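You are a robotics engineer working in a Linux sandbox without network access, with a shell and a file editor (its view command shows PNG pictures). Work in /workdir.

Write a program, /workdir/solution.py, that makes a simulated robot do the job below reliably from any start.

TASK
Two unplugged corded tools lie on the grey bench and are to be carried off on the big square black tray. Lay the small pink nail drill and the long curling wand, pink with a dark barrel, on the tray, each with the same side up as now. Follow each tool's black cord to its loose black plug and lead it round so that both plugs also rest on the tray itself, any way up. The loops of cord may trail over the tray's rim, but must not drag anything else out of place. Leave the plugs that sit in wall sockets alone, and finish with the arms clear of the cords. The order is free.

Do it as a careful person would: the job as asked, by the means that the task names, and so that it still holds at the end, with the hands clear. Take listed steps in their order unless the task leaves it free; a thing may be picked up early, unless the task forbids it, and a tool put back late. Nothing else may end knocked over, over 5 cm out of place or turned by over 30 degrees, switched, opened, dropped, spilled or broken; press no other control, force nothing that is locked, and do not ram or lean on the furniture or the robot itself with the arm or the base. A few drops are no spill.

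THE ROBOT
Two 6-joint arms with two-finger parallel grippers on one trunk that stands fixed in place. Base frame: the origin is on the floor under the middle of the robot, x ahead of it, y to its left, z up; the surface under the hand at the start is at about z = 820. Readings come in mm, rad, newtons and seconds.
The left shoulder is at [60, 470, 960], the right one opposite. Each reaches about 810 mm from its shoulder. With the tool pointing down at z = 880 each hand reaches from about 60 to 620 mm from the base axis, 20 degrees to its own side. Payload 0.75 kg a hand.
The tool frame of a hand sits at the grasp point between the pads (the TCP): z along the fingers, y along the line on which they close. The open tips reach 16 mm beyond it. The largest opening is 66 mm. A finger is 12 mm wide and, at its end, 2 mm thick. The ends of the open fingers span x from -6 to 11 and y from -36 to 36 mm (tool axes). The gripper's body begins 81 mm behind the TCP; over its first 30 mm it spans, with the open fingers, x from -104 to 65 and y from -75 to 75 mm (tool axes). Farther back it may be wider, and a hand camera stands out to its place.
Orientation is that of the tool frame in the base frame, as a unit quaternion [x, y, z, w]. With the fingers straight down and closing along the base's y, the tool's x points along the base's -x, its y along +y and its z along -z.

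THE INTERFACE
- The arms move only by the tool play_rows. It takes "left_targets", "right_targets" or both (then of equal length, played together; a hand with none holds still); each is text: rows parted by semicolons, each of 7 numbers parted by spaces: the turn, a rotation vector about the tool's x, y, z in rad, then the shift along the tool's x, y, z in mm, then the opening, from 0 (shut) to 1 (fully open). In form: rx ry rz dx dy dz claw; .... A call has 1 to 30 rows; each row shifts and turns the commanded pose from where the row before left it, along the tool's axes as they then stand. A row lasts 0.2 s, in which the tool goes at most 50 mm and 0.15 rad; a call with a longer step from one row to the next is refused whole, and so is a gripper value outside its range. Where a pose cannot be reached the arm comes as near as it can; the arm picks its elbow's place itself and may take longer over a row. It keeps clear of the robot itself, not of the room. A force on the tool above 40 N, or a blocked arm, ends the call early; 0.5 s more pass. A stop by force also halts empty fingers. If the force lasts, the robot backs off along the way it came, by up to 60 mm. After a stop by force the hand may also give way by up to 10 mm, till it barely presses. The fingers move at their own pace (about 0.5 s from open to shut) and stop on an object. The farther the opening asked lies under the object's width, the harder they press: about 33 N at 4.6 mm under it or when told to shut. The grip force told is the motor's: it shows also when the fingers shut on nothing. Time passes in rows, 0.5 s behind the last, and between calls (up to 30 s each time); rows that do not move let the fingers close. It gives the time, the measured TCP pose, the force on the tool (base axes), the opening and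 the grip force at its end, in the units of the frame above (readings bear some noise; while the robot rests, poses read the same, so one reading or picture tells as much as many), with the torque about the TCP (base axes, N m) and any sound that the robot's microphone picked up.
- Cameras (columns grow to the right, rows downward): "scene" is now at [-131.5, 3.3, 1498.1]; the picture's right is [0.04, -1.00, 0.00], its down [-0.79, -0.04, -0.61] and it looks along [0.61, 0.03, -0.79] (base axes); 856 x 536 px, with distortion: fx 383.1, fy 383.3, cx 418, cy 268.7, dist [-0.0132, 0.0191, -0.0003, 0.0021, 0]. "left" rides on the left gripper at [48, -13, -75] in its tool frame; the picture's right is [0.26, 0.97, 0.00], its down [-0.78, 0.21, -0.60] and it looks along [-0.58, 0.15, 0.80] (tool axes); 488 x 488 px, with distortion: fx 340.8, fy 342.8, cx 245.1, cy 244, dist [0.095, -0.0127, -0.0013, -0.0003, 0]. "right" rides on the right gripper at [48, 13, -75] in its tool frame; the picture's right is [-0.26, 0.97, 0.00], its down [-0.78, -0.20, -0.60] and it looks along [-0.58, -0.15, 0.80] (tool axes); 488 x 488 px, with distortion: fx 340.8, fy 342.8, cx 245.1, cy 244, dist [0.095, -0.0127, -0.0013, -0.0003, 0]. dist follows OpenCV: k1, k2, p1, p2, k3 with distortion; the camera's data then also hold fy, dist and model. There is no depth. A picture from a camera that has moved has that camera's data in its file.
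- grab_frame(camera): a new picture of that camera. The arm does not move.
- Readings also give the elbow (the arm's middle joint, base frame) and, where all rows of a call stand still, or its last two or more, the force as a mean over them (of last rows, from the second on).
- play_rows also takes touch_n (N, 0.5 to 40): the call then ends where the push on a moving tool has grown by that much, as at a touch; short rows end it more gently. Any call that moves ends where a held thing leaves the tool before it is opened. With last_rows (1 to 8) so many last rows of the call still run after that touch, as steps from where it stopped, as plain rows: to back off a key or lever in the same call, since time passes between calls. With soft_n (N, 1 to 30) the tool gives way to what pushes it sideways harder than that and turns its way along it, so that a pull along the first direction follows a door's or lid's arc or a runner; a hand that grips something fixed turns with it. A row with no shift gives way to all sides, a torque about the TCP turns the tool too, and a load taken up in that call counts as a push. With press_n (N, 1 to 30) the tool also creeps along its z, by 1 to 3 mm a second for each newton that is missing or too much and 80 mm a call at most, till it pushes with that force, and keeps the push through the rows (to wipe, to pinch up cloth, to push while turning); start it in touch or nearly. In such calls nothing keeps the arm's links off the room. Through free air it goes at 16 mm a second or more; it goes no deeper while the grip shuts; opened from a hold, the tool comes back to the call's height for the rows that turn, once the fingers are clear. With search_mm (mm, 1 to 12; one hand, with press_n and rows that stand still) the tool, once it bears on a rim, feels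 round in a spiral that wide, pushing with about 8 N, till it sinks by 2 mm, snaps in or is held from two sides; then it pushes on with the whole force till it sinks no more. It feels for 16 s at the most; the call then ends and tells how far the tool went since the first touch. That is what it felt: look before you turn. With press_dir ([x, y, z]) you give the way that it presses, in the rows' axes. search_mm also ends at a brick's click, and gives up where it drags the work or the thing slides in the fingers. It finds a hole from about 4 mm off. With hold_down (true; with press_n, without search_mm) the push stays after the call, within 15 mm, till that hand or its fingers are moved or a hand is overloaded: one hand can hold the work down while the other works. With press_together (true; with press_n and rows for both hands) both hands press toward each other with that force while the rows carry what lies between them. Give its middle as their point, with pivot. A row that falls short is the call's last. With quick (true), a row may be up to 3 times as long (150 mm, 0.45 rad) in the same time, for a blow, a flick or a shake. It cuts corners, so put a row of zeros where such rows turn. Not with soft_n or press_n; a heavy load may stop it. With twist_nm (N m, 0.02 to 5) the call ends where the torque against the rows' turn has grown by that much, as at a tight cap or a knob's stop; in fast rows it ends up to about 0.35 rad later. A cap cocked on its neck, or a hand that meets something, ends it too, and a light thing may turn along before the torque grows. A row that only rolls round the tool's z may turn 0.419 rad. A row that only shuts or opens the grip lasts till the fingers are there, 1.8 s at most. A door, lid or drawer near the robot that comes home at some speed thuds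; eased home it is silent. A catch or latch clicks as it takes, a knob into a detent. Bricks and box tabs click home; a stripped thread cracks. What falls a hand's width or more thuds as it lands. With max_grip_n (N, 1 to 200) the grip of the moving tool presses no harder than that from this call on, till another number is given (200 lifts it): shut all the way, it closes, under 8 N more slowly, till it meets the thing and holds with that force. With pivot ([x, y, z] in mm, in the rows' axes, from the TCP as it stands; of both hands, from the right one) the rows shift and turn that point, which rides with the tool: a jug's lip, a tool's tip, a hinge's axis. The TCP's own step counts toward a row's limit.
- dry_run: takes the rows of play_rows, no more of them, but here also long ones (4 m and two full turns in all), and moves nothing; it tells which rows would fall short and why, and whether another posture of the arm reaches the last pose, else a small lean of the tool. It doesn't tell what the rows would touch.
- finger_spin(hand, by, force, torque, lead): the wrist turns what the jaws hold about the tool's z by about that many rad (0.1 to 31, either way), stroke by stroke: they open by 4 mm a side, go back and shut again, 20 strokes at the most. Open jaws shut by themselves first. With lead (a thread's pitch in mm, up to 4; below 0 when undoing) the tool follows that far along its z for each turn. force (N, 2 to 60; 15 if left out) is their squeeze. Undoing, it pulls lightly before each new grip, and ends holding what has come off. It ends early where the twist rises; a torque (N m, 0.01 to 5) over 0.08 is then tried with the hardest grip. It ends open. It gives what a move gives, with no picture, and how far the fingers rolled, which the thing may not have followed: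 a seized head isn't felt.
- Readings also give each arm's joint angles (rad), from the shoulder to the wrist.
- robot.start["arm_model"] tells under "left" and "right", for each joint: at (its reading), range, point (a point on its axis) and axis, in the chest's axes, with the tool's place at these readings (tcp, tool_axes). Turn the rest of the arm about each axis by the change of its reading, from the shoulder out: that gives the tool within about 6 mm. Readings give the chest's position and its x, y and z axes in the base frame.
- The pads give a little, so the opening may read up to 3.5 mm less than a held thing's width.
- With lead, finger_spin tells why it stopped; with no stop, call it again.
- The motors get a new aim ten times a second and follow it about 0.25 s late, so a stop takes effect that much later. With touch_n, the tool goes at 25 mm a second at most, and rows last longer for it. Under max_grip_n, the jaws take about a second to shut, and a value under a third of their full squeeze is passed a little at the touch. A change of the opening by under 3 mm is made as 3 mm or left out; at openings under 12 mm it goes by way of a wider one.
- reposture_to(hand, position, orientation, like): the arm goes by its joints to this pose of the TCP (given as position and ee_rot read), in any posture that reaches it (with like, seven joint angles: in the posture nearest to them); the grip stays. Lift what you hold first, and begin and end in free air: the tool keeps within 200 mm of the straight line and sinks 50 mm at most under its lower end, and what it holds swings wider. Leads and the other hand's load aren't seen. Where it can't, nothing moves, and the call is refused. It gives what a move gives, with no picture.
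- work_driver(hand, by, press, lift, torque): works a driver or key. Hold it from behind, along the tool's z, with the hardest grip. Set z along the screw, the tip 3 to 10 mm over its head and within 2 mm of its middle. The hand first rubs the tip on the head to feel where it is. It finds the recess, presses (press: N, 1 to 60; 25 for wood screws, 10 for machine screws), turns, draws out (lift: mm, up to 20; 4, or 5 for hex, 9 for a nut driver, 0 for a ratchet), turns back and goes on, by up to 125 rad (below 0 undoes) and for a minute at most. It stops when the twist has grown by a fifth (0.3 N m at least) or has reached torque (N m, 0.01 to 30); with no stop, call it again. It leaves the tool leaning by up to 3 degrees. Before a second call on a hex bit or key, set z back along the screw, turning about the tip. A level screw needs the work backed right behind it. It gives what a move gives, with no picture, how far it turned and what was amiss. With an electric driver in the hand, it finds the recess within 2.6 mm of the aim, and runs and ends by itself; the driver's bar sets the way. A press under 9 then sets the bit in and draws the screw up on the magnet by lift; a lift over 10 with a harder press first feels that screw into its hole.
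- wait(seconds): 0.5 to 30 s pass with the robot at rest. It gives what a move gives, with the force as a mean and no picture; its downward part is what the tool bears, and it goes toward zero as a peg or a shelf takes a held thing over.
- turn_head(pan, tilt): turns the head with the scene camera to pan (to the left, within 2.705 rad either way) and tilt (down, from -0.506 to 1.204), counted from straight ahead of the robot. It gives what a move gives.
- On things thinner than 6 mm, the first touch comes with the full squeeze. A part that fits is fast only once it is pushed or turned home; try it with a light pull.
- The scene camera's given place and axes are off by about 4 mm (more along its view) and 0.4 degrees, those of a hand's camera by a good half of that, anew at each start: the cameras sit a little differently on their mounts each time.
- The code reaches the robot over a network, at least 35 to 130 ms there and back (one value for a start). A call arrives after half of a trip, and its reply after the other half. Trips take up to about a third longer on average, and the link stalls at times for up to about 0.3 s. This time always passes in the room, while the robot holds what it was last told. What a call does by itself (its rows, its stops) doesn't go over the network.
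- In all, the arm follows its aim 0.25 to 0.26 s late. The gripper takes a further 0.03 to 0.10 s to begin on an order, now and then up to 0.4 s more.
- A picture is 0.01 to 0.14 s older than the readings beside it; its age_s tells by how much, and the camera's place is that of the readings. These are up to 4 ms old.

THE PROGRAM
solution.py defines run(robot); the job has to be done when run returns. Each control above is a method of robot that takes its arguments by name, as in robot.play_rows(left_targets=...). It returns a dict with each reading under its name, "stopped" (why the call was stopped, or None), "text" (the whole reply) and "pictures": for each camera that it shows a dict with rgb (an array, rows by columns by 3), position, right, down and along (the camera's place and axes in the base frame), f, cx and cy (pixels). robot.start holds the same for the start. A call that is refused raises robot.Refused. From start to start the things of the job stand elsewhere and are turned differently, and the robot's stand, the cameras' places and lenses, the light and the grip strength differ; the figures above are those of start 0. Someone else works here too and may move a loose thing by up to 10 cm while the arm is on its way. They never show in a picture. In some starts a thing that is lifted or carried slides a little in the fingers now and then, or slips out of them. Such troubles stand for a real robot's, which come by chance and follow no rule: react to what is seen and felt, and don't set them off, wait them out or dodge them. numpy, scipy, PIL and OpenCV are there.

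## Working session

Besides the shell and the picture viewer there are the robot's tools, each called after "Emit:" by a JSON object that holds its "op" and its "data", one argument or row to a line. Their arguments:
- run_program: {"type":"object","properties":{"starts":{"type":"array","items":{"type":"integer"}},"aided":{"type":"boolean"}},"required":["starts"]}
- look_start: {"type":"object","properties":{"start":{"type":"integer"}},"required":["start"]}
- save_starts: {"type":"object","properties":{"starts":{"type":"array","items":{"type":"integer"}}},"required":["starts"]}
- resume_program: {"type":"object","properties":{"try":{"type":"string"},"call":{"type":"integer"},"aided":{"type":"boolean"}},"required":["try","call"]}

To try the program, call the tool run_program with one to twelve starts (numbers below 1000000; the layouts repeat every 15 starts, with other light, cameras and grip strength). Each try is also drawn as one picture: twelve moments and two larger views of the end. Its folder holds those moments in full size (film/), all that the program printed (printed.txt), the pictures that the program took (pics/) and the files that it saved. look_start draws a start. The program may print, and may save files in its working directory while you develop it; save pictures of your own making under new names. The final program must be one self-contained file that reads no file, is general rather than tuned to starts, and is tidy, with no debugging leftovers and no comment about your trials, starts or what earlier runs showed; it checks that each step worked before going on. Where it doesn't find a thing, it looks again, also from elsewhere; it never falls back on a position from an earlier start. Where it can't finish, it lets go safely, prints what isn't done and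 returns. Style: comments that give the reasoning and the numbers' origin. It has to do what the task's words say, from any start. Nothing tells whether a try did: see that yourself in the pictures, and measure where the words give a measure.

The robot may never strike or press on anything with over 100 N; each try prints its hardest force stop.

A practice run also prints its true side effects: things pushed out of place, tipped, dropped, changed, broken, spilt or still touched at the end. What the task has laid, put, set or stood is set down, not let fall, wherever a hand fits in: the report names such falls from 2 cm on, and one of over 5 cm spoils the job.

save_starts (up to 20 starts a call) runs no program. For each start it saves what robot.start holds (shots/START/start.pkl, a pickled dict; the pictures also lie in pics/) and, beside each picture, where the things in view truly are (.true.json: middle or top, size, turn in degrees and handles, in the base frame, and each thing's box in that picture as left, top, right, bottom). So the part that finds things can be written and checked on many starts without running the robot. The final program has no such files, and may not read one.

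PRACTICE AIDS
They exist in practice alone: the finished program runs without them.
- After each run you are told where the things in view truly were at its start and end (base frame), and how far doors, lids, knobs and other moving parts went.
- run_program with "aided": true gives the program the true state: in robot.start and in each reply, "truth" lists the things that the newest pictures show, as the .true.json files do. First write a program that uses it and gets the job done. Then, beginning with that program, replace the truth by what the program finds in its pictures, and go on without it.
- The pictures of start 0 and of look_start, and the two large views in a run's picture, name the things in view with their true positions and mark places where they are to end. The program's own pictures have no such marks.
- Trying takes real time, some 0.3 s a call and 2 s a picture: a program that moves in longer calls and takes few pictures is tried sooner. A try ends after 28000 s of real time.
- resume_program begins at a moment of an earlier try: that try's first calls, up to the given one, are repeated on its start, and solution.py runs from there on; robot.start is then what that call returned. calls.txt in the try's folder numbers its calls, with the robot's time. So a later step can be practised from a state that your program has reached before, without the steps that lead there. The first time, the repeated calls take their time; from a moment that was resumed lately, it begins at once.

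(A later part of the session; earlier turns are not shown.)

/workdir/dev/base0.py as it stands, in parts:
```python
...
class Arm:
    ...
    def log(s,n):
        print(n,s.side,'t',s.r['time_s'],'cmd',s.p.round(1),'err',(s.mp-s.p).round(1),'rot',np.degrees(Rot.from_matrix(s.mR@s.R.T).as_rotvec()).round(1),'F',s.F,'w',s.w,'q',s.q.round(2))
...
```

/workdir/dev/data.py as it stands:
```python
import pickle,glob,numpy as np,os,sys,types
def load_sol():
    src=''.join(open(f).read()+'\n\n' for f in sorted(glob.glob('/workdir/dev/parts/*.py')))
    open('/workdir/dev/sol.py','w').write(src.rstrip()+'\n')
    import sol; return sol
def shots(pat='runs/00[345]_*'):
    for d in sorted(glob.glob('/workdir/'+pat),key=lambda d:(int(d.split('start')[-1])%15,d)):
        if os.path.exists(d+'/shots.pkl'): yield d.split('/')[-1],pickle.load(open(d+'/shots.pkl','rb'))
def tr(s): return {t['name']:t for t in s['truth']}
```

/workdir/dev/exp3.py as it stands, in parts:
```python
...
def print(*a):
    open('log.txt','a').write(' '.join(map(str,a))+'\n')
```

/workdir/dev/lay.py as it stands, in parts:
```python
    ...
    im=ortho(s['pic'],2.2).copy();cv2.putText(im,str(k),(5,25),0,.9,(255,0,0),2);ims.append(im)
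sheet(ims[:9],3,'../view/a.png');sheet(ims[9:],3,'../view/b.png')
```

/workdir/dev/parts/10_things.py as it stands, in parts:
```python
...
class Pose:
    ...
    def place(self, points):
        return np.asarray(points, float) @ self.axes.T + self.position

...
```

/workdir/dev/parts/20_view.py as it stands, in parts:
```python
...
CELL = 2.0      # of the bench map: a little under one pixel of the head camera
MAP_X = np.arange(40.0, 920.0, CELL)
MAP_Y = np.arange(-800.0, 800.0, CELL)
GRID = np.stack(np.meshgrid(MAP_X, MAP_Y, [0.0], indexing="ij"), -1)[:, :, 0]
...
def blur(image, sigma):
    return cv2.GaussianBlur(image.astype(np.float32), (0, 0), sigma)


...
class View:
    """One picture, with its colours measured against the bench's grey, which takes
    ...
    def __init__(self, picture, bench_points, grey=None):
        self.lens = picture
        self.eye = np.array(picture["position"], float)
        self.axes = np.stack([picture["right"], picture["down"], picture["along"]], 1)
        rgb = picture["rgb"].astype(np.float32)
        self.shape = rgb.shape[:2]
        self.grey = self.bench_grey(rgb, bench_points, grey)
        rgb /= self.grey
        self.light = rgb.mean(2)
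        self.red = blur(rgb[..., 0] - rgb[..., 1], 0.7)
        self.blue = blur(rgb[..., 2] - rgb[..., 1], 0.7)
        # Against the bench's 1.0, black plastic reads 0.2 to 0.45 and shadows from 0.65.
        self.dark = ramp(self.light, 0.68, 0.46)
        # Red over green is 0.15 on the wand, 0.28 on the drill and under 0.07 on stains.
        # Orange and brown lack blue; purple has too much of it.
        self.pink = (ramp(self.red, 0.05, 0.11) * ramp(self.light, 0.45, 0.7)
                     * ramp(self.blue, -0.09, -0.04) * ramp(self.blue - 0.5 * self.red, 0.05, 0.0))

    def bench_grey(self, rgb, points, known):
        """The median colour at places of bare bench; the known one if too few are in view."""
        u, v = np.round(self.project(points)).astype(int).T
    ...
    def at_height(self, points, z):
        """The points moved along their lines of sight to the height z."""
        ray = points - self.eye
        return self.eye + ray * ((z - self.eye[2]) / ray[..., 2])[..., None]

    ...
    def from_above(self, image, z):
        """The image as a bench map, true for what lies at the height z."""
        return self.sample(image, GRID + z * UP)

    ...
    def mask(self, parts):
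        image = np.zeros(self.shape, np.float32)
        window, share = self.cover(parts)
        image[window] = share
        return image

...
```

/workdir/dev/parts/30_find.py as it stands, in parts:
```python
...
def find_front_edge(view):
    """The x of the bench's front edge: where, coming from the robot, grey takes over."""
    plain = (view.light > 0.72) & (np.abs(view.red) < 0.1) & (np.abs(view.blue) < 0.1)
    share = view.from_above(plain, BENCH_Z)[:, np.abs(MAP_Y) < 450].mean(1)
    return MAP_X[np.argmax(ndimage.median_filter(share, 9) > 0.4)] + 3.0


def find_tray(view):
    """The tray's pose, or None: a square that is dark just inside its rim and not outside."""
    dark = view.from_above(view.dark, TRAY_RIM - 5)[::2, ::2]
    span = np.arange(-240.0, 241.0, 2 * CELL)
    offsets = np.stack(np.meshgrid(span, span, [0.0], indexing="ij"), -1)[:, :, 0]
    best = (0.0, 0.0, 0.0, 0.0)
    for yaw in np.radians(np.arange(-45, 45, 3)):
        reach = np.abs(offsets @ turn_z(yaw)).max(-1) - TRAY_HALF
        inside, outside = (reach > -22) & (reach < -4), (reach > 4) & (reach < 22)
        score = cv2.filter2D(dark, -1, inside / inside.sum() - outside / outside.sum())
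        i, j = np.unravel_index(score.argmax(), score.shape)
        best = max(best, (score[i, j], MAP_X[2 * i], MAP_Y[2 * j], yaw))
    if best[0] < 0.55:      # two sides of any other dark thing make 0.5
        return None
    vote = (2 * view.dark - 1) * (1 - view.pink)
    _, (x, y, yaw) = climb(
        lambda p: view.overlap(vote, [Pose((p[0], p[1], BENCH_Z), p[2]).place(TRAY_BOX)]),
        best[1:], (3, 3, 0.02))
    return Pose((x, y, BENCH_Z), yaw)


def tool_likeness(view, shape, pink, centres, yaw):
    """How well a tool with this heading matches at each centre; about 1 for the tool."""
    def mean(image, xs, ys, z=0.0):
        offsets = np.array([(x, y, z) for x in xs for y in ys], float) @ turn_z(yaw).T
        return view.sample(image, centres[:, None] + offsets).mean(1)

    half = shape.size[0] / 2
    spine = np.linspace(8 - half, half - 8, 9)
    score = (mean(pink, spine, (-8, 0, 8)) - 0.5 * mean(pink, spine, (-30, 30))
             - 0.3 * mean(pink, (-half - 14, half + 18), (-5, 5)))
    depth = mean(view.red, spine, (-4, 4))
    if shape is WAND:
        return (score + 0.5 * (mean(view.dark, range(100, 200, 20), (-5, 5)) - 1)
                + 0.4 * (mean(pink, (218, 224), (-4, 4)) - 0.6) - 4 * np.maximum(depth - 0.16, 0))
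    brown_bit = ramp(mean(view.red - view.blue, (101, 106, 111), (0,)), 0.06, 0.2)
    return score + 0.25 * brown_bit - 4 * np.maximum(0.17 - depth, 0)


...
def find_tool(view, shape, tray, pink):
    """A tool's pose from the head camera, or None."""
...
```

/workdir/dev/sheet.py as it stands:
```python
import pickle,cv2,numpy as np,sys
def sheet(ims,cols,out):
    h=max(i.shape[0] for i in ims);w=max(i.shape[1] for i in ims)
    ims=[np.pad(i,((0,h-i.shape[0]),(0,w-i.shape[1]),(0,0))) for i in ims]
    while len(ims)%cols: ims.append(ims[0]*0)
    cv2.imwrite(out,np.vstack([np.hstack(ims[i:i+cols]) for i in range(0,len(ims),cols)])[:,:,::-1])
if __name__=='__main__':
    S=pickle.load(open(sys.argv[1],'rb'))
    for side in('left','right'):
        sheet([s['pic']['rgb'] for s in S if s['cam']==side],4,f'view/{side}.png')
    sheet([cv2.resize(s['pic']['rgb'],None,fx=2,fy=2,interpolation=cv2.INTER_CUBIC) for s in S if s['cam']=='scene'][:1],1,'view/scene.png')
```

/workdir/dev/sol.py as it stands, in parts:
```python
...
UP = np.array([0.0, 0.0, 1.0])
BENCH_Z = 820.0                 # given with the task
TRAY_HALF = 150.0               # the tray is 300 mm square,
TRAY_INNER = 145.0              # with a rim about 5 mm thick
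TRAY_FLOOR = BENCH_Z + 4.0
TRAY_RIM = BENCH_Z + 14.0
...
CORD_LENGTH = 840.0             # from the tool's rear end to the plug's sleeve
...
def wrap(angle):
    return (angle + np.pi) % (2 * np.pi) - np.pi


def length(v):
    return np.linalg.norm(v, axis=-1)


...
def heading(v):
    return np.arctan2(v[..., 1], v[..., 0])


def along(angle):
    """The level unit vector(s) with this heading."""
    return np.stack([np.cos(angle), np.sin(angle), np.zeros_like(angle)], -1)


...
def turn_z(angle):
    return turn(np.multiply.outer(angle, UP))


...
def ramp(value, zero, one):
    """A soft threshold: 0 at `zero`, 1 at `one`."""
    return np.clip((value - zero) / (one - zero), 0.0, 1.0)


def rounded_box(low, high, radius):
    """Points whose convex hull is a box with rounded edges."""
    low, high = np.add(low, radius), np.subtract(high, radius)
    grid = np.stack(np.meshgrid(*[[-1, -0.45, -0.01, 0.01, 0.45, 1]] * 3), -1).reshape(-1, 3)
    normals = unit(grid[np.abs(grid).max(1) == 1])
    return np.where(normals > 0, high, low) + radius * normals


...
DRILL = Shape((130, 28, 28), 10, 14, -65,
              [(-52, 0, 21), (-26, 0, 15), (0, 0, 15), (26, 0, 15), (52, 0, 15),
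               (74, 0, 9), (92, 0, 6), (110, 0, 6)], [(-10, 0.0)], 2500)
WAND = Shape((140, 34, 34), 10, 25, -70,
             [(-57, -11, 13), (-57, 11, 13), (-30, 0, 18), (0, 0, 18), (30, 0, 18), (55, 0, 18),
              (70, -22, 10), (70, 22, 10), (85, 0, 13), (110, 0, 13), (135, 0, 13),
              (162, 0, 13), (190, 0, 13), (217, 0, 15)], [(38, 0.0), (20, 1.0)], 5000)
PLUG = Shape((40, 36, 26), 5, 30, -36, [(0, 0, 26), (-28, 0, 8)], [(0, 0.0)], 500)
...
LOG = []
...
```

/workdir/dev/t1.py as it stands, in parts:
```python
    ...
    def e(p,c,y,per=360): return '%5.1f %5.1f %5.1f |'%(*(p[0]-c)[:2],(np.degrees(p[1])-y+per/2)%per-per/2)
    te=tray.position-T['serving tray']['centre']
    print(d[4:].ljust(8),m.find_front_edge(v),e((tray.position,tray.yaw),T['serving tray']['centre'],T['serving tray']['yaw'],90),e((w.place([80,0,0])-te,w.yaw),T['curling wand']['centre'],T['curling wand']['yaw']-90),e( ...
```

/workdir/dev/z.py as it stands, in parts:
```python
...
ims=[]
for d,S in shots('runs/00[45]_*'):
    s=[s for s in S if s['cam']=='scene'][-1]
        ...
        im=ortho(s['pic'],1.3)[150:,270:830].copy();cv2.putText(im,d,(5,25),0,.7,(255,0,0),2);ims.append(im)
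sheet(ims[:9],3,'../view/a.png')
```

View /workdir/view/a.png

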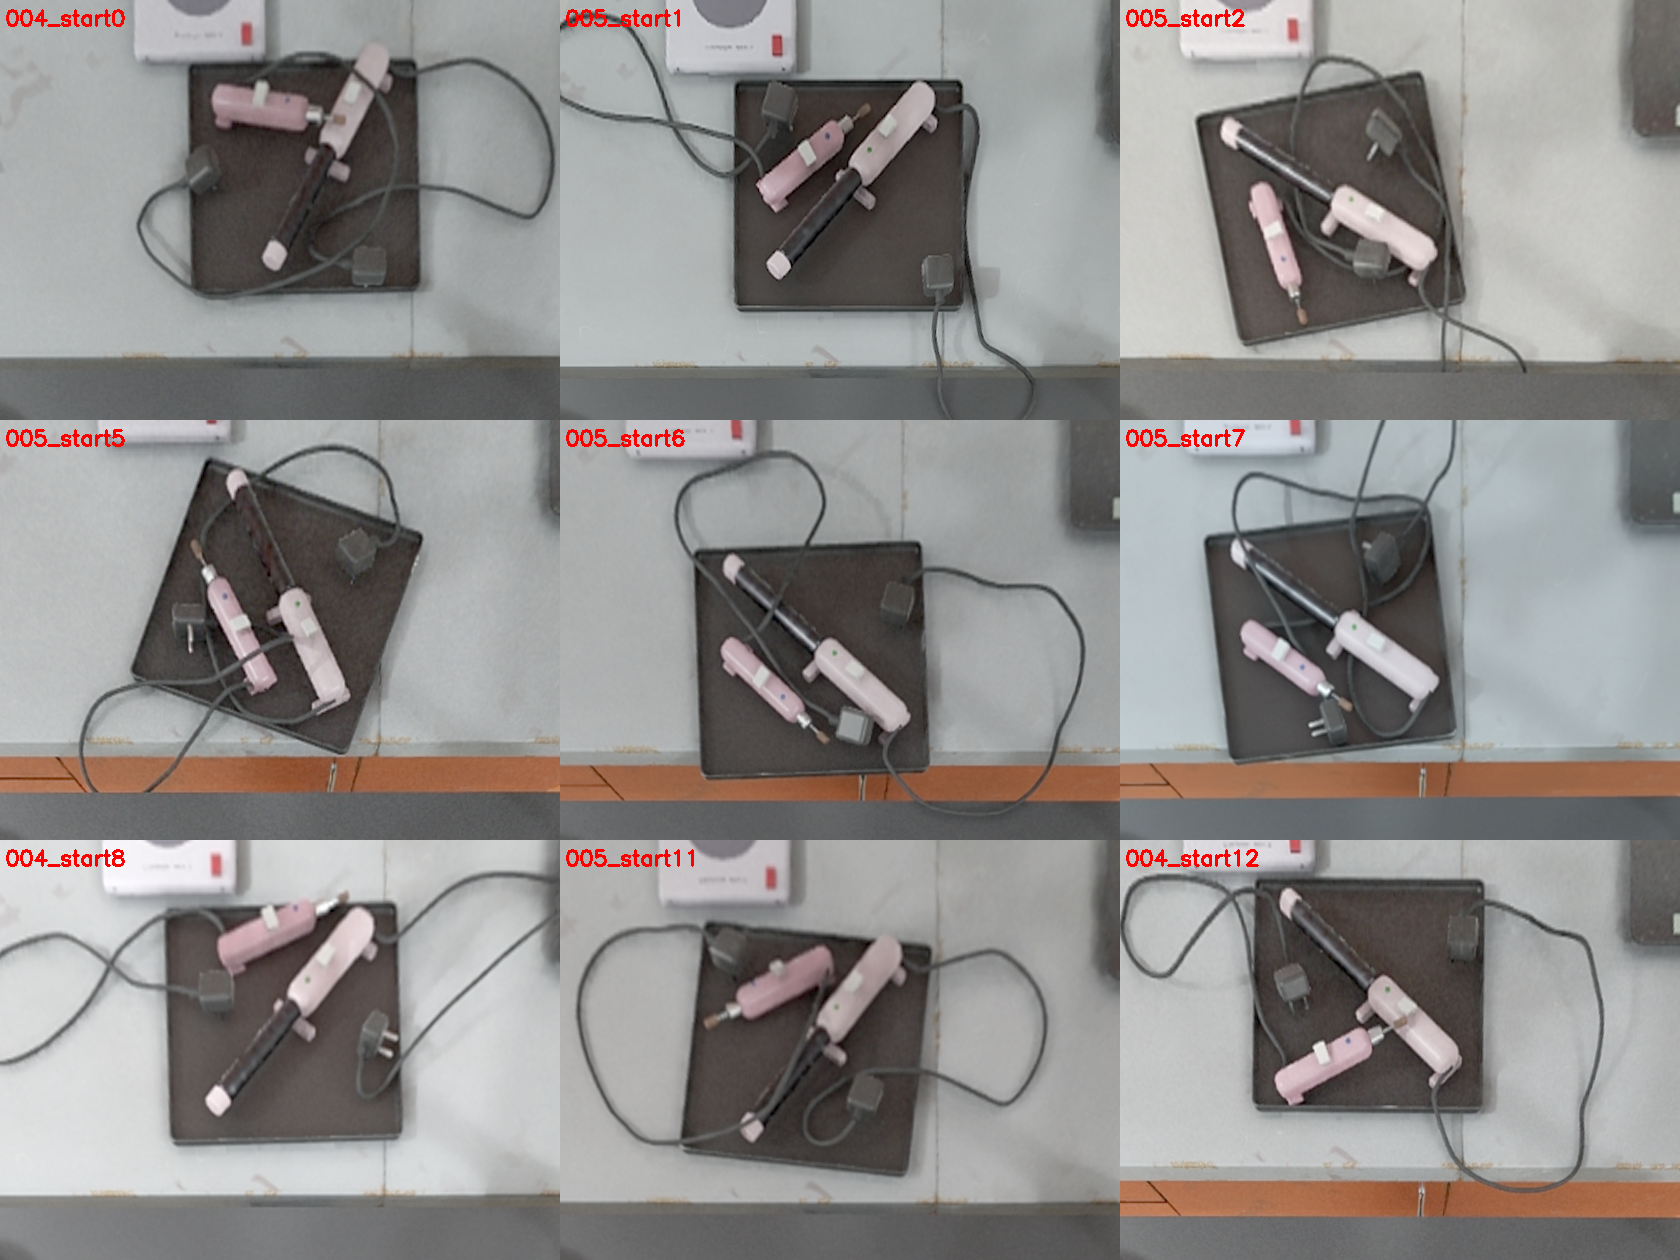

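```bash
cd /workdir/dev && python3 - <<'E'
import re
p='parts/30_find.py';s=open(p).read()
s=s.replace('''def find_tray(view):''','''def find_tray(view, front_edge):''')
s=s.replace('''    dark = view.from_above(view.dark, TRAY_RIM - 5)[::2, ::2]
''','''    # The robot's own dark base shows in front of the bench: it votes neither way.
    base = view.mask([rounded_box((0, -700, BENCH_Z), (front_edge - 15, 700, BENCH_Z + 2), 1)])
    dark = view.from_above(view.dark * (1 - base) + 0.3 * base, TRAY_RIM - 5)[::2, ::2]
''')
s=s.replace("vote = (2 * view.dark - 1) * (1 - view.pink)\n","vote = (2 * view.dark - 1) * (1 - view.pink) * (1 - base)\n")
s=s.replace('''    return score + 0.25 * brown_bit - 4 * np.maximum(0.17 - depth, 0)
''','''    gaudy = mean(view.gaudy, np.linspace(-100, 100, 11), (-40, -20, 0, 20, 40))  # the hair clips
    return score + 0.25 * brown_bit - 4 * np.maximum(0.17 - depth, 0) - 1.5 * gaudy
''')
open(p,'w').write(s)
p='parts/20_view.py';s=open(p).read()
s=s.replace('''ramp(self.blue - 0.5 * self.red, 0.05, 0.0))
''','''ramp(self.blue - 0.5 * self.red, 0.05, 0.0))
        # Yellow, teal and purple, which neither a tool nor the bench has.
        self.gaudy = ramp(np.maximum(np.abs(self.blue), -self.red), 0.15, 0.25)
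''')
open(p,'w').write(s)
E
cat > parts/40_cords.py <<'E'
# ---------------------------------------------------------------- finding the plugs and the cords

TRACE_Z = BENCH_Z + 8.0     # between a cord that lies flat and one that crosses a rim
TRACE_CELL = 2 * CELL
TRACE_STEP = 6              # cells; with 32 headings each step ends on its own cell
TRACE_HEADINGS = np.arange(32) * np.pi / 16
TRACE_MOVES = np.round(TRACE_STEP * along(TRACE_HEADINGS)[:, :2]).astype(int)


def tray_floor(view, tray):
    """The pixels that show the inside of the tray."""
    half = TRAY_INNER - 3
    square = [(x, y, 0.0) for x in (-half, half) for y in (-half, half)]
    floor, rim = (view.mask([tray.place(square) + (z - BENCH_Z) * UP]) for z in (TRAY_FLOOR, TRAY_RIM))
    return floor * rim > 0.5


def rubber_image(view, tray, span):
    """How much each pixel looks like cord or plug, and the brightness of what lies
    behind things narrower than `span` pixels.

    On the bench, rubber is darker than its background. On the tray it is lighter by
    some 0.1 and lacks the tray's brown tinge of 0.04.
    """
    smooth = blur(view.light, 1.0)
    disc = cv2.getStructuringElement(cv2.MORPH_ELLIPSE, (span, span))
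    behind = cv2.morphologyEx(smooth, cv2.MORPH_CLOSE, disc)
    rubber = ramp(view.light / np.maximum(behind, 0.05), 0.8, 0.55) * ramp(view.light, 0.72, 0.55)
    floor = tray_floor(view, tray)
    bare = floor & (smooth < 0.6)
    if bare.sum() > 200:
        bare &= smooth < np.percentile(smooth[bare], 70)
        weight = np.maximum(blur(bare, span / 2), 1e-6)
        light, red = (blur(image * bare, span / 2) / weight for image in (view.light, view.red))
        contrast = np.maximum(view.light - light, 0) / 0.1 + (red - view.red) / 0.04
        rubber[floor] = (ramp(contrast, 0.2, 1.0) * ramp(view.light, 0.8, 0.65))[floor]
    return rubber * (1 - view.gaudy), behind


def plug_candidates(view, rubber):
    """Places of rubber blobs of a plug's size, as (score, centre), the best first."""
    z = BENCH_Z + PLUG.rest
    span = np.arange(-46.0, 47.0, CELL)
    radius = np.hypot(*np.meshgrid(span, span))
    core, ring = radius < 17, (radius > 34) & (radius < 44)
    score = cv2.filter2D(view.from_above(rubber, z), -1, core / core.sum() - 0.6 * ring / ring.sum())
    score[(MAP_X < 170) | (MAP_X > 800)] = 0     # the wall sockets lie beyond
    peaks = (score == ndimage.maximum_filter(score, 21)) & (score > 0.45)
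    order = np.argsort(-score[peaks])[:8]
    return list(zip(score[peaks][order], GRID[peaks][order] + z * UP))


def step_costs(view, rubber, behind, tray, hidden):
    """What it costs a traced cord to pass each cell with each heading: 0 along a
    visible line of rubber, 1 over bare bench, about half where a cord could be unseen."""
    floor = tray_floor(view, tray)
    # A cord dims the bench by over 0.45 in log brightness, a dark thing by about 0.12.
    expected = 0.12 + 0.33 * ramp(behind, 0.45, 0.85)
    ink = view.from_above(-np.log(np.maximum(view.light, 0.05)), TRACE_Z)
    on_tray = view.from_above(rubber * floor, TRACE_Z)
    expected = np.maximum(view.from_above(expected, TRACE_Z), 0.12)
    reach = np.abs(tray.local(GRID)[..., :2]).max(-1)
    expected[reach < TRAY_HALF + 3] = 1e3       # the rim would pass for a cord
    blank = 0.55 + 0.45 * ramp(view.from_above(behind, TRACE_Z), 0.5, 0.7)
    blank[reach < TRAY_INNER - 12] = 0.8
    blank[hidden] = 0.45
    cells = np.stack(np.meshgrid(np.arange(len(MAP_Y)), np.arange(len(MAP_X))), -1)[::2, ::2]

    def shifted(image, offset):
        return cv2.remap(image, (cells + offset[1::-1] / CELL).astype(np.float32), None, cv2.INTER_LINEAR)

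    span = np.arange(-14.0, 15.0, CELL)
    offsets = np.stack(np.meshgrid(span, span, [0.0], indexing="ij"), -1)[:, :, 0]
    costs = []
    for angle, move in zip(TRACE_HEADINGS, TRACE_MOVES):
        local = offsets @ turn_z(angle)
        kernel = np.exp(-(local[..., 1] / 2.0) ** 2) * (np.abs(local[..., 0]) < 11)
        middle, side = np.r_[-move, 0] * TRACE_CELL / 2, along(angle + np.pi / 2)
        line = 0.0
        for image, full in ((ink, shifted(expected, middle)), (on_tray, 0.5)):
            image = cv2.filter2D(image, -1, kernel / kernel.sum())
            for off in (-1.5, 1.5):
                left, mid, right = (shifted(image, middle + (off + d) * side) for d in (-8, 0, 8))
                line = np.maximum(line, ramp((mid - np.maximum(left, right)) / full, 0.15, 1.0))
        costs.append(shifted(blur(blank, 3), middle) * (1 - line))
    return np.array(costs, np.float32)


class Trace:
    """The cheapest lines of a cord's length from one point to everywhere, by dynamic
    programming over place and heading. The fixed length forbids short cuts where a
    cord crosses itself or is hidden."""

    STEPS = int(CORD_LENGTH / (TRACE_STEP * TRACE_CELL))
    BENDS = (0.015, 0.045, 0.08, 0.11, 0.14, 0.17)  # each further 11 degrees within one step
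    KINK = 2.0                                      # any turn: a raised loop seen edge-on

    def __init__(self, costs, start):
        self.places = GRID[::2, ::2] + TRACE_Z * UP
        total = np.broadcast_to((length(self.places - start) / 14) ** 2, costs.shape).astype(np.float32)
        self.totals = [total.astype(np.float16)]
        for _ in range(self.STEPS + 4):
            for bend in self.BENDS:
                total = np.minimum(total, np.minimum(np.roll(total, 1, 0), np.roll(total, -1, 0)) + bend)
            total = np.minimum(total, total.min(0) + self.KINK)
            total[:, :TRACE_STEP] = total[:, :, :TRACE_STEP] = 1e3      # no way round the map's edge
            total = costs + [np.roll(t, m, (0, 1)) for t, m in zip(total, TRACE_MOVES)]
            self.totals.append(total.astype(np.float16))

    def line_to(self, centre):
        """(cost, line) of the best cord that runs into a plug seen at this place."""
        offset = centre - self.places
        i, j = np.nonzero(length(offset) < 50)
        aim = wrap(TRACE_HEADINGS[:, None] - heading(offset[i, j]))
        ending = 1.5 * aim ** 2 + ((length(offset[i, j]) + PLUG.anchor[0]) / 10) ** 2
        options = np.array([total[:, i, j] + ending + 0.05 * (n - self.STEPS) ** 2
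                            for n, total in enumerate(self.totals)])
        steps, k, m = np.unravel_index(options.argmin(), options.shape)
        turns = np.abs((np.arange(32) + 16) % 32 - 16)
        bends = np.r_[0, np.cumsum(self.BENDS), [self.KINK] * 16][turns]
        cells = [np.array([i[m], j[m]])]
        for total in self.totals[:steps][::-1]:
            cells.append((cells[-1] - TRACE_MOVES[k]) % total.shape[1:])
            k = np.argmin(total[:, cells[-1][0], cells[-1][1]] + np.roll(bends, k))
        return options.min(), self.places[tuple(np.array(cells[::-1]).T)]
E
cat > t2.py <<'E'
from data import *
import time,cv2
from sheet import sheet
m=load_sol()
B=m.GRID[110:330:4,130:670:4].reshape(-1,3)+820*m.UP
ims=[];which=int(sys.argv[1])
def px(P): return np.stack([(m.MAP_Y[-1]-P[...,1])/2,(m.MAP_X[-1]-P[...,0])/2],-1).round().astype(np.int32)
for d,S in shots('runs/00[45]_*'):
    sc=[s for s in S if s['cam']=='scene' and not s['tag'].startswith('over')]
    s=sc[which]
    T=tr(s);t=time.time();m.LOG.clear()
    v=m.View(s['pic'],B);fe=m.find_front_edge(v);tray=m.find_tray(v,fe)
    w=m.find_tool(v,m.WAND,tray,v.pink)
    dr=m.find_tool(v,m.DRILL,tray,v.pink*(1-v.mask([w.place(m.WAND.body)])))
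    rub,beh=m.rubber_image(v,tray,int(v.lens['f']/11)|1)
    tools=cv2.dilate(v.mask([w.place(m.WAND.body),w.place(m.WAND_BARREL),w.place(m.WAND_TIP),dr.place(m.DRILL.body)]),np.ones((3,3)))
    rub*=1-tools
    C=m.plug_candidates(v,rub)
    hid=(v.from_above(np.maximum(np.maximum(tools,v.gaudy),v.pink),m.TRACE_Z)>.4)|(m.GRID[...,0]<fe-5)
    t1=time.time()
    costs=m.step_costs(v,rub,beh,tray,hid);t2=time.time()
    im=np.dstack([v.from_above(s['pic']['rgb'][...,k],m.TRACE_Z) for k in range(3)])[::-1,::-1];im=(255*(im/255)**.6).astype('u1').copy()
    out=[]
    for pose,sh,col in((dr,m.DRILL,(255,0,0)),(w,m.WAND,(0,200,0))):
        trc=m.Trace(costs,v.at_height(pose.place(sh.anchor),m.TRACE_Z))
        R=[trc.line_to(v.at_height(c,m.TRACE_Z)) for _,c in C]
        k=np.argmin([r[0]-12*c[0] for r,c in zip(R,C)]);out.append((np.round([r[0] for r in R],1).tolist()[:4],int(k),len(R[k][1])-1))
        for p in px(R[k][1]): cv2.circle(im,tuple(map(int,p)),2,col,-1)
    for sc_,c in C: cv2.circle(im,tuple(map(int,px(v.at_height(c,m.TRACE_Z)))),int(20*sc_),(0,0,255),1)
    te=tray.position-T['serving tray']['centre']
    print(d[4:].ljust(8),te[:2].round(),np.round([c[0] for c in C][:4],2),out,m.LOG[1][9:],round(t1-t,1),round(t2-t1,1),round(time.time()-t2,1))
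    im=im[30:400,60:700].copy();cv2.putText(im,d,(5,25),0,.7,(255,0,0),2);ims.append(im)
sheet(ims[:9],3,'../view/a.png');sheet(ims[9:],3,'../view/b.png')
E
python3 t2.py 0
```

```text
start0   [7. 4.] [0.97 0.88 0.85 0.82] [([nan, nan, nan, nan], 0, 23), ([nan, nan, nan, nan], 0, 23)] 1.18 0.94 0.67 2.8 1.9 6.6
start1   [-6. -6.] [0.96 0.92 0.83 0.82] [([nan, nan, nan, nan], 0, 27), ([nan, nan, nan, nan], 0, 27)] 1.23 1.00 0.64 2.3 2.0 5.4
start2   [6. 0.] [0.95 0.84 0.82 0.82] [([nan, nan, nan, nan], 0, 11), ([nan, nan, nan, nan], 0, 11)] 1.22 1.00 0.69 2.5 1.9 4.9
start3   [-7. -1.] [0.95 0.85 0.83 0.82] [([nan, nan, nan, nan], 0, 7), ([nan, nan, nan, nan], 0, 7)] 1.18 0.99 0.68 2.5 2.1 5.2
start4   [4. 6.] [0.95 0.91 0.82 0.81] [([nan, nan, nan, nan], 0, 22), ([nan, nan, nan, nan], 0, 22)] 1.09 0.96 0.66 2.6 2.1 4.6
start19  [ 1. -0.] [0.93 0.92 0.82 0.82] [([nan, nan, nan, nan], 0, 22), ([nan, nan, nan, nan], 0, 22)] 1.05 0.97 0.67 2.6 2.0 4.3
start5   [ 4. -1.] [0.86 0.82 0.81 0.81] [([nan, nan, nan, nan], 0, 9), ([nan, nan, nan, nan], 0, 9)] 1.10 0.94 0.71 2.6 2.1 4.7
start6   [-12.  -4.] [0.93 0.92 0.87 0.83] [([nan, nan, nan, nan], 0, 9), ([nan, nan, nan, nan], 0, 9)] 1.18 0.93 0.66 2.4 2.1 5.0
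start7   [-5. -5.] [0.9  0.87 0.82 0.82] [([nan, nan, nan, nan], 0, 14), ([nan, nan, nan, nan], 0, 14)] 1.20 0.95 0.70 3.3 2.4 5.5
start8   [ 12. -10.] [0.93 0.83 0.82 0.82] [([nan, nan, nan, nan], 0, 10), ([nan, nan, nan, nan], 0, 10)] 1.06 0.94 0.68 2.9 2.0 4.8
start10  [-2.  2.] [0.98 0.93 0.82 0.82] [([nan, nan, nan, nan], 0, 18), ([nan, nan, nan, nan], 0, 18)] 1.17 0.97 0.67 2.6 2.2 4.9
start11  [0. 1.] [0.94 0.82 0.82 0.81] [([nan, nan, nan, nan], 0, 10), ([nan, nan, nan, nan], 0, 10)] 1.15 0.99 0.70 2.8 2.1 4.4
start12  [-4. -3.] [0.98 0.89 0.87 0.83] [([nan, nan, nan, nan], 0, 25), ([nan, nan, nan, nan], 0, 25)] 1.16 0.91 0.66 2.6 2.2 4.9
start13  [ 5. -5.] [0.97 0.9  0.82 0.82] [([nan, nan, nan, nan], 0, 25), ([nan, nan, nan, nan], 0, 25)] 1.16 1.00 0.71 2.8 2.2 5.1
start14  [-0. -3.] [0.91 0.82 0.81 0.81] [([nan, nan, nan, nan], 0, 14), ([nan, nan, nan, nan], 0, 14)] 1.20 1.00 0.71 2.5 2.1 4.8/workdir/dev/sol.py:443: RuntimeWarning: invalid value encountered in divide
  line = np.maximum(line, ramp((mid - np.maximum(left, right)) / full, 0.15, 1.0))
/workdir/dev/sol.py:443: RuntimeWarning: divide by zero encountered in divide
  line = np.maximum(line, ramp((mid - np.maximum(left, right)) / full, 0.15, 1.0))
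```

View /workdir/view/a.png

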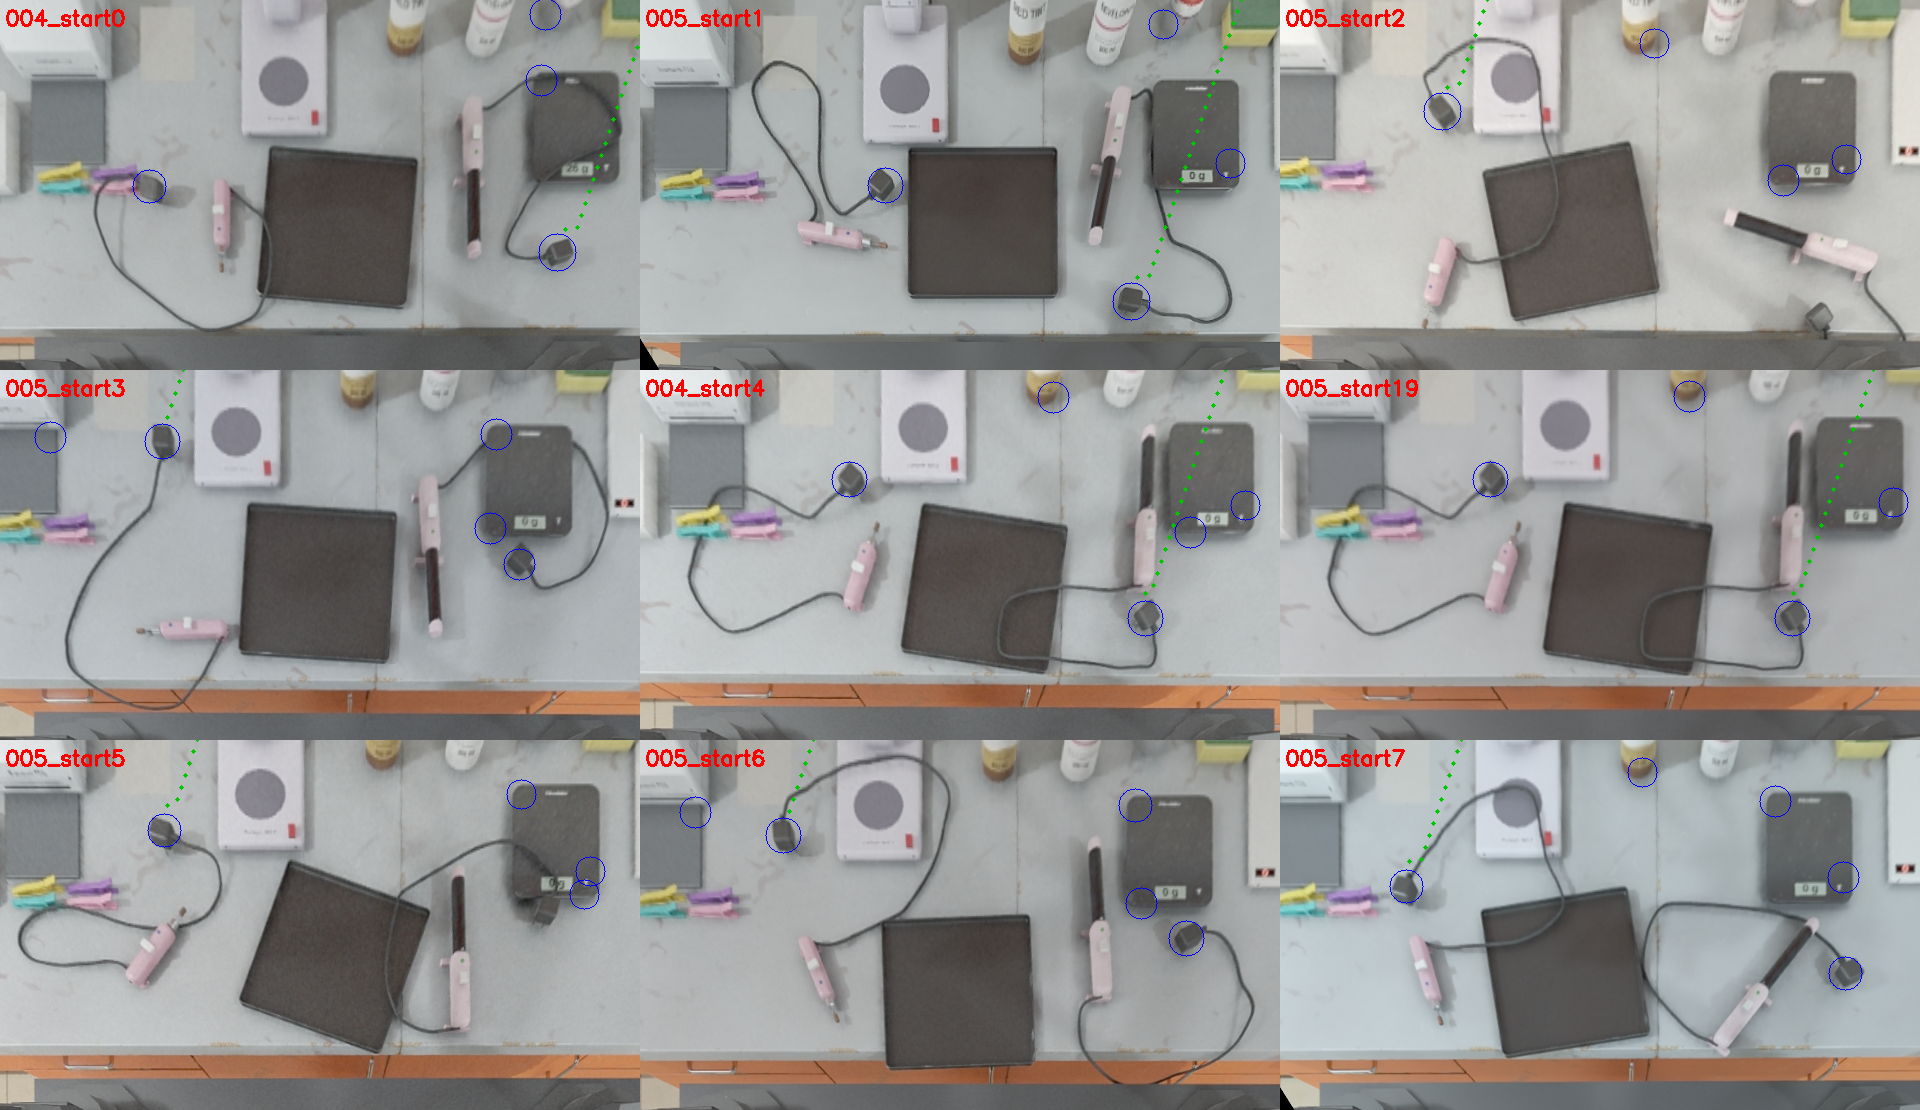

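View /workdir/view/b.png

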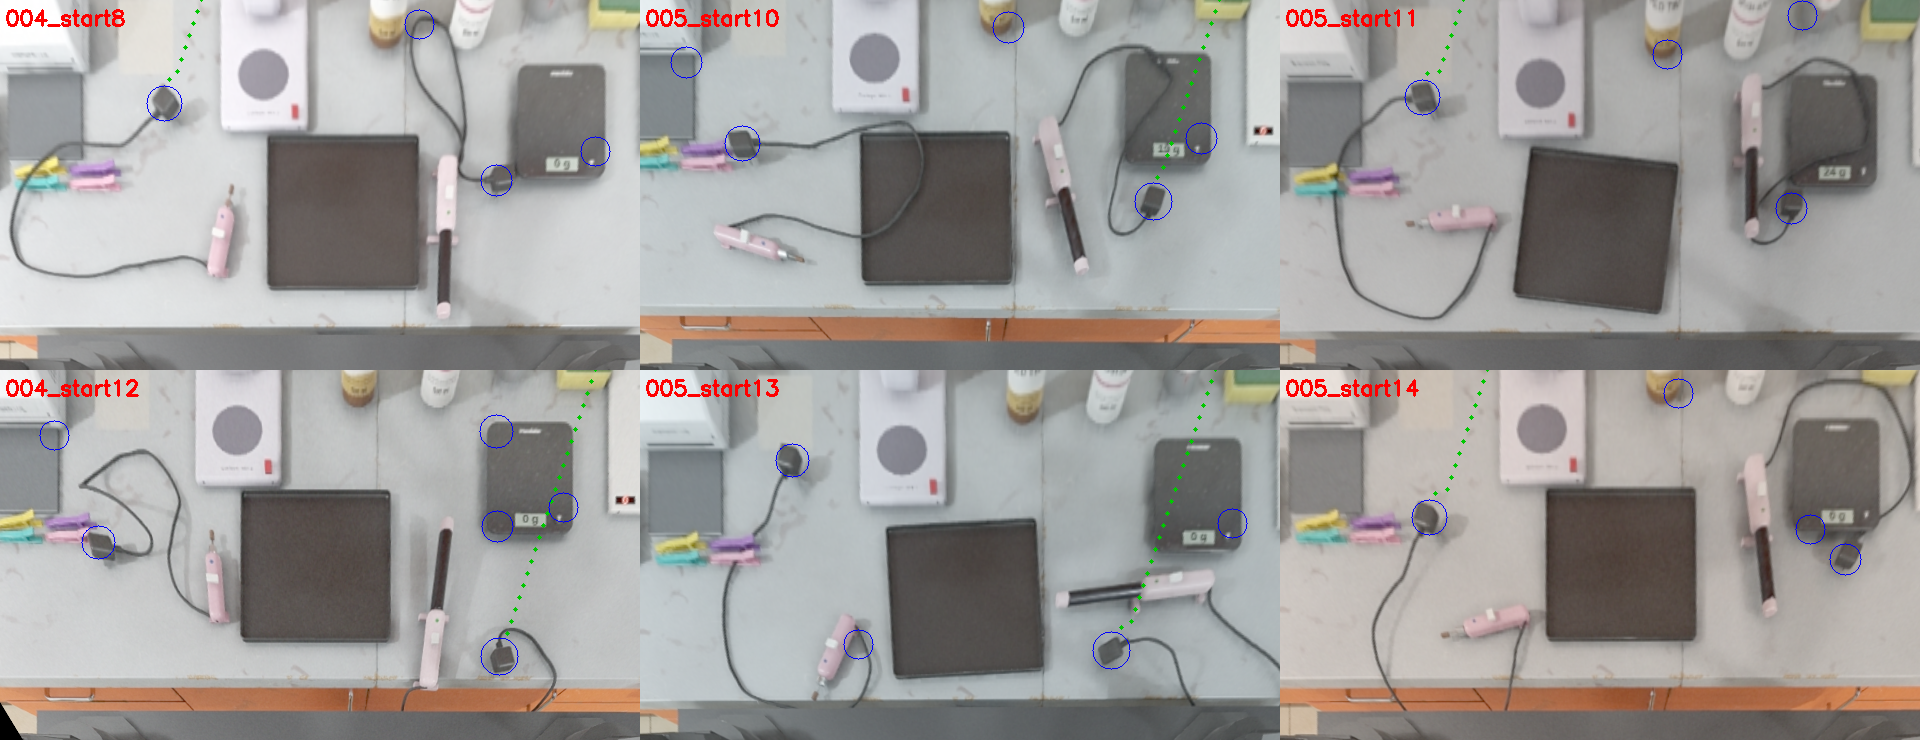

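```bash
cd /workdir/dev && cat > t3.py <<'E'
from data import *
import time,cv2
from sheet import sheet
m=load_sol()
B=m.GRID[110:330:4,130:670:4].reshape(-1,3)+820*m.UP
ims=[]
for d,S in shots('runs/005_*'):
  if int(d.split('start')[-1]) in (5,13):
    s=[s for s in S if s['cam']=='scene'][0]
    v=m.View(s['pic'],B);fe=m.find_front_edge(v);tray=m.find_tray(v,fe)
    rub,beh=m.rubber_image(v,tray,int(v.lens['f']/11)|1)
    print([(round(a,2),c[:2]) for a,c in m.plug_candidates(v,rub)])
    ims+=[s['pic']['rgb'],np.dstack([(rub*255).astype('u1')]*3)]
    print([(t['name'],t['centre'],t.get('size'),t.get('yaw')) for t in s['truth'] if 'clip' in t['name'] or 'scale' in t['name']],[t['name'] for t in s['truth']])
sheet(ims,2,'../view/a.png')
E
python3 t3.py
```

```text
[(np.float32(0.86), array([652., 338.])), (np.float32(0.82), array([ 652., -746.])), (np.float32(0.81), array([642., 746.])), (np.float32(0.81), array([ 766., -800.])), (np.float32(0.81), array([754., 798.])), (np.float32(0.8), array([ 572., -486.])), (np.float32(0.79), array([ 722., -352.])), (np.float32(0.77), array([ 532., -228.]))]
[('sectioning clip lever', [530.0, 495.0, 832.0], None, None), ('sectioning clip', [530.0, 495.0, 821.0], [100.0, 13.0, 3.0], -93.0), ('colour scale tare button', [554.0, -480.0, 839.0], None, None), ('sectioning clip lever', [558.0, 495.0, 832.0], None, None), ('sectioning clip lever', [530.0, 605.0, 832.0], None, None), ('sectioning clip', [558.0, 495.0, 821.0], [100.0, 13.0, 3.0], -91.0), ('sectioning clip', [530.0, 605.0, 821.0], [100.0, 13.0, 3.0], -92.0)] ['nail drill', 'serving tray', 'curling wand', 'curling wand plug', 'nail drill plug', 'nail drill switch', 'nail drill cord', 'curling wand switch', 'sectioning clip lever', 'sectioning clip', 'colour scale tare button',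 'sectioning clip lever', 'nail drill bit', 'sectioning clip lever', 'sectioning clip', 'sectioning clip']
[(np.float32(0.97), array([ 284., -256.])), (np.float32(0.9), array([652., 362.])), (np.float32(0.88), array([ 386., -194.])), (np.float32(0.85), array([298., 236.])), (np.float32(0.82), array([ 748., -800.])), (np.float32(0.82), array([652., 744.])), (np.float32(0.82), array([ 654., -756.])), (np.float32(0.82), array([760., 798.]))]
[('sectioning clip lever', [480.0, 495.0, 832.0], None, None), ('colour scale tare button', [504.0, -480.0, 839.0], None, None), ('sectioning clip', [480.0, 496.0, 821.0], [100.0, 13.0, 3.0], -93.0), ('sectioning clip lever', [508.0, 496.0, 832.0], None, None), ('sectioning clip', [508.0, 496.0, 821.0], [100.0, 13.0, 3.0], -91.0), ('sectioning clip lever', [480.0, 605.0, 832.0], None, None)] ['nail drill', 'serving tray', 'curling wand', 'curling wand plug', 'nail drill plug', 'curling wand switch', 'nail drill cord', 'curling wand cord', 'nail drill switch', 'sectioning clip lever', 'colour scale tare button', 'nail drill bit', 'sectioning clip', 'sectioning clip lever', 'sectioning clip', 'sectioning clip lever']
```

View /workdir/view/a.png

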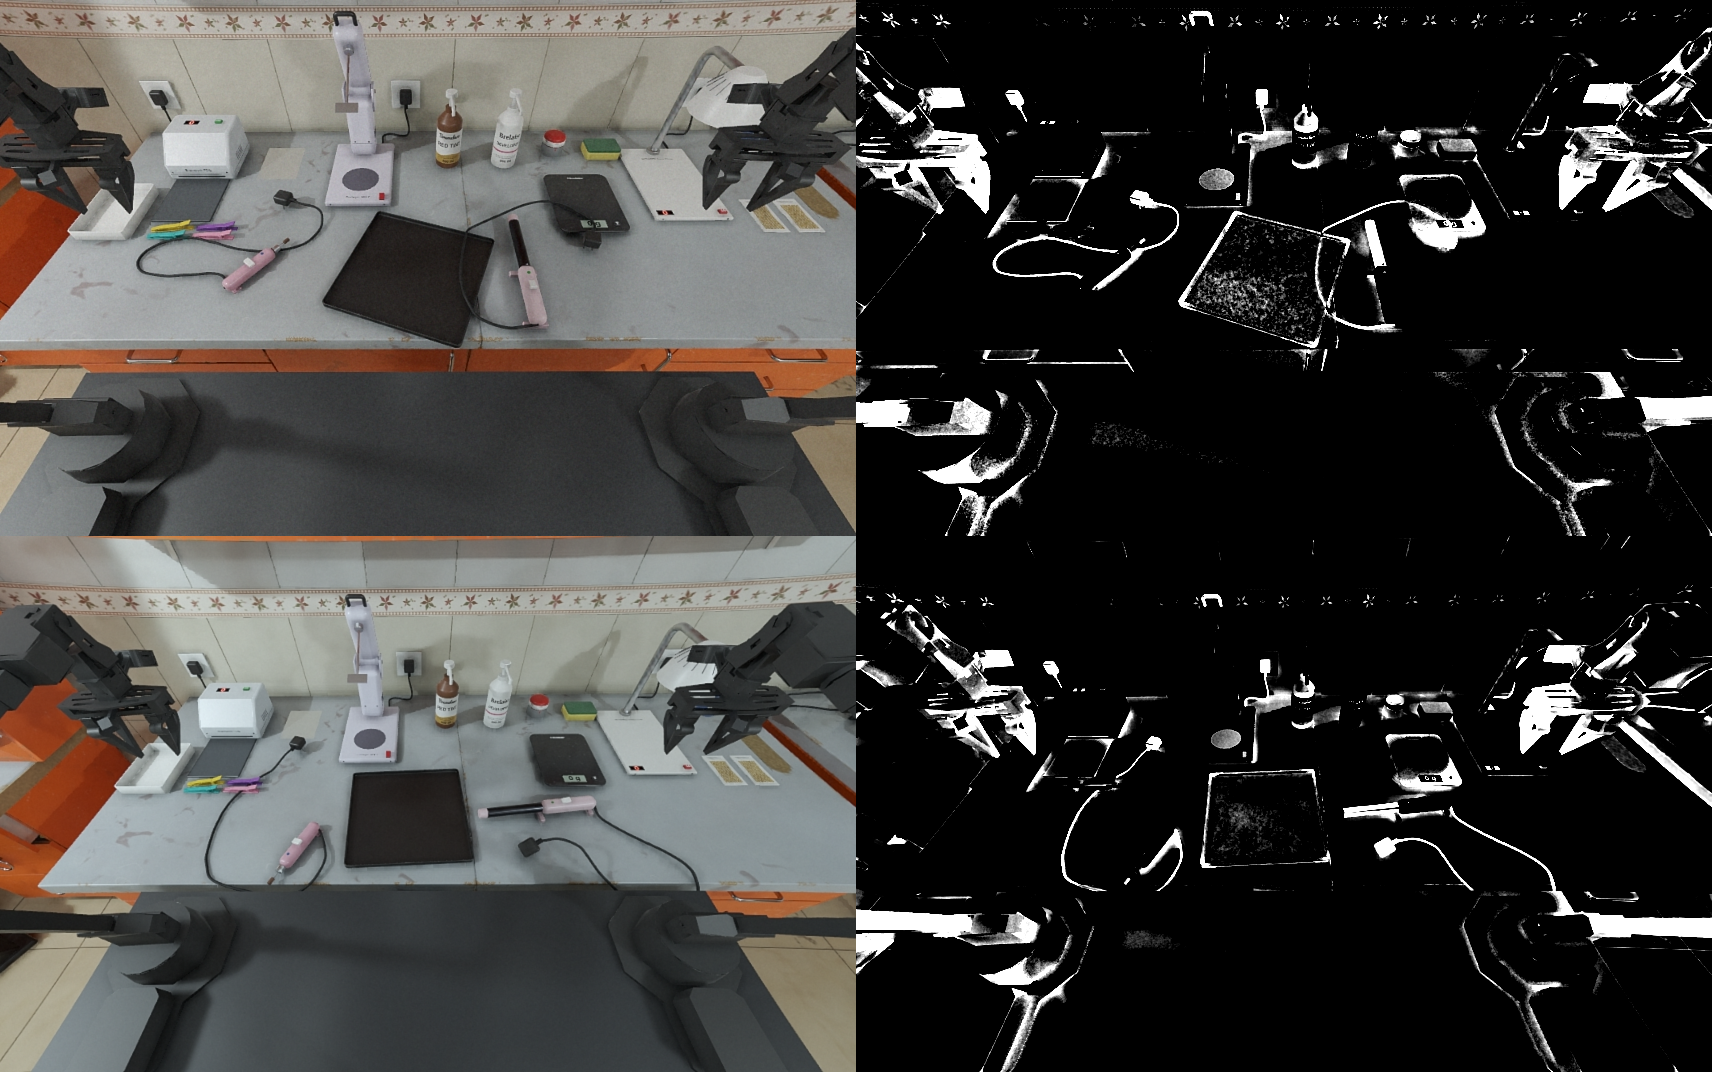

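```bash
cd /workdir/dev && cat > t3.py <<'E'
from data import *
import time,cv2
from sheet import sheet
m=load_sol()
B=m.GRID[110:330:4,130:670:4].reshape(-1,3)+820*m.UP
ims=[]
for d,S in shots('runs/00[45]_*'):
  if int(d.split('start')[-1]) in (2,7,8):
    s=[s for s in S if s['cam']=='scene'][0]
    v=m.View(s['pic'],B)
    for im,g,o in((v.light,150,0),(m.blur(v.red,1),1200,128),(m.blur(v.blue,1),1200,128)):
        ims.append(np.dstack([(v.from_above(im,825)*g+o).clip(0,255).astype('u1')[::-1,::-1][0:380,40:700]]*3))
sheet(ims,3,'../view/a.png')
E
python3 t3.py; python3 - <<'E'
import json,glob
names={}
for f in glob.glob('/workdir/shots/*/pics/*scene*.true.json')+glob.glob('/workdir/shots/*/*scene*.true.json'):
    j=json.load(open(f));j=j['things'] if isinstance(j,dict) else j
    for t in j: names.setdefault(t['name'],t)
for n,t in names.items(): print(n,{k:v for k,v in t.items() if k in('centre','size','foot_top_z','top')})
E
```

```text
nail drill {'centre': [341.0, 296.0, 834.0], 'size': [147.0, 40.0, 28.0], 'foot_top_z': [820.0, 848.0]}
serving tray {'centre': [439.0, 44.0, 827.0], 'size': [300.0, 300.0, 14.0], 'foot_top_z': [820.0, 834.0]}
curling wand {'centre': [476.0, -178.0, 841.0], 'size': [60.0, 300.0, 42.0], 'foot_top_z': [820.0, 862.0]}
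curling wand plug {'centre': [471.0, -346.0, 841.0], 'size': [36.0, 40.0, 43.0], 'foot_top_z': [815.0, 867.0]}
nail drill plug {'centre': [695.0, 342.0, 841.0], 'size': [36.0, 40.0, 43.0], 'foot_top_z': [819.0, 864.0]}
curling wand switch {'centre': [545.0, -174.0, 865.0]}
nail drill switch {'centre': [342.0, 293.0, 851.0]}
nail drill bit {'centre': [338.0, 394.0, 834.0]}
nail drill cord {'centre': [367.0, 419.0, 823.0]}
colour mixer paddle {'centre': [712.0, 205.0, 1083.0]}
colour scale tare button {'centre': [554.0, -430.0, 839.0]}
colour mixer switch {'centre': [654.0, 143.0, 841.0]}
colour scale {'centre': [640.0, -375.0, 829.0], 'size': [170.0, 220.0, 18.0], 'foot_top_z': [820.0, 838.0]}
curling wand cord {'centre': [620.0, -402.0, 830.0]}
red tint pump {'centre': [762.0, -85.0, 1023.0]}
sectioning clip lever {'centre': [480.0, 495.0, 832.0]}
sectioning clip {'centre': [480.0, 495.0, 821.0], 'size': [100.0, 13.0, 3.0], 'foot_top_z': [820.0, 823.0]}
colour mixer {'centre': [720.0, 105.0, 921.0], 'size': [170.0, 270.0, 202.0], 'foot_top_z': [820.0, 1022.0]}
developer pump {'centre': [812.0, -295.0, 1023.0]}
```

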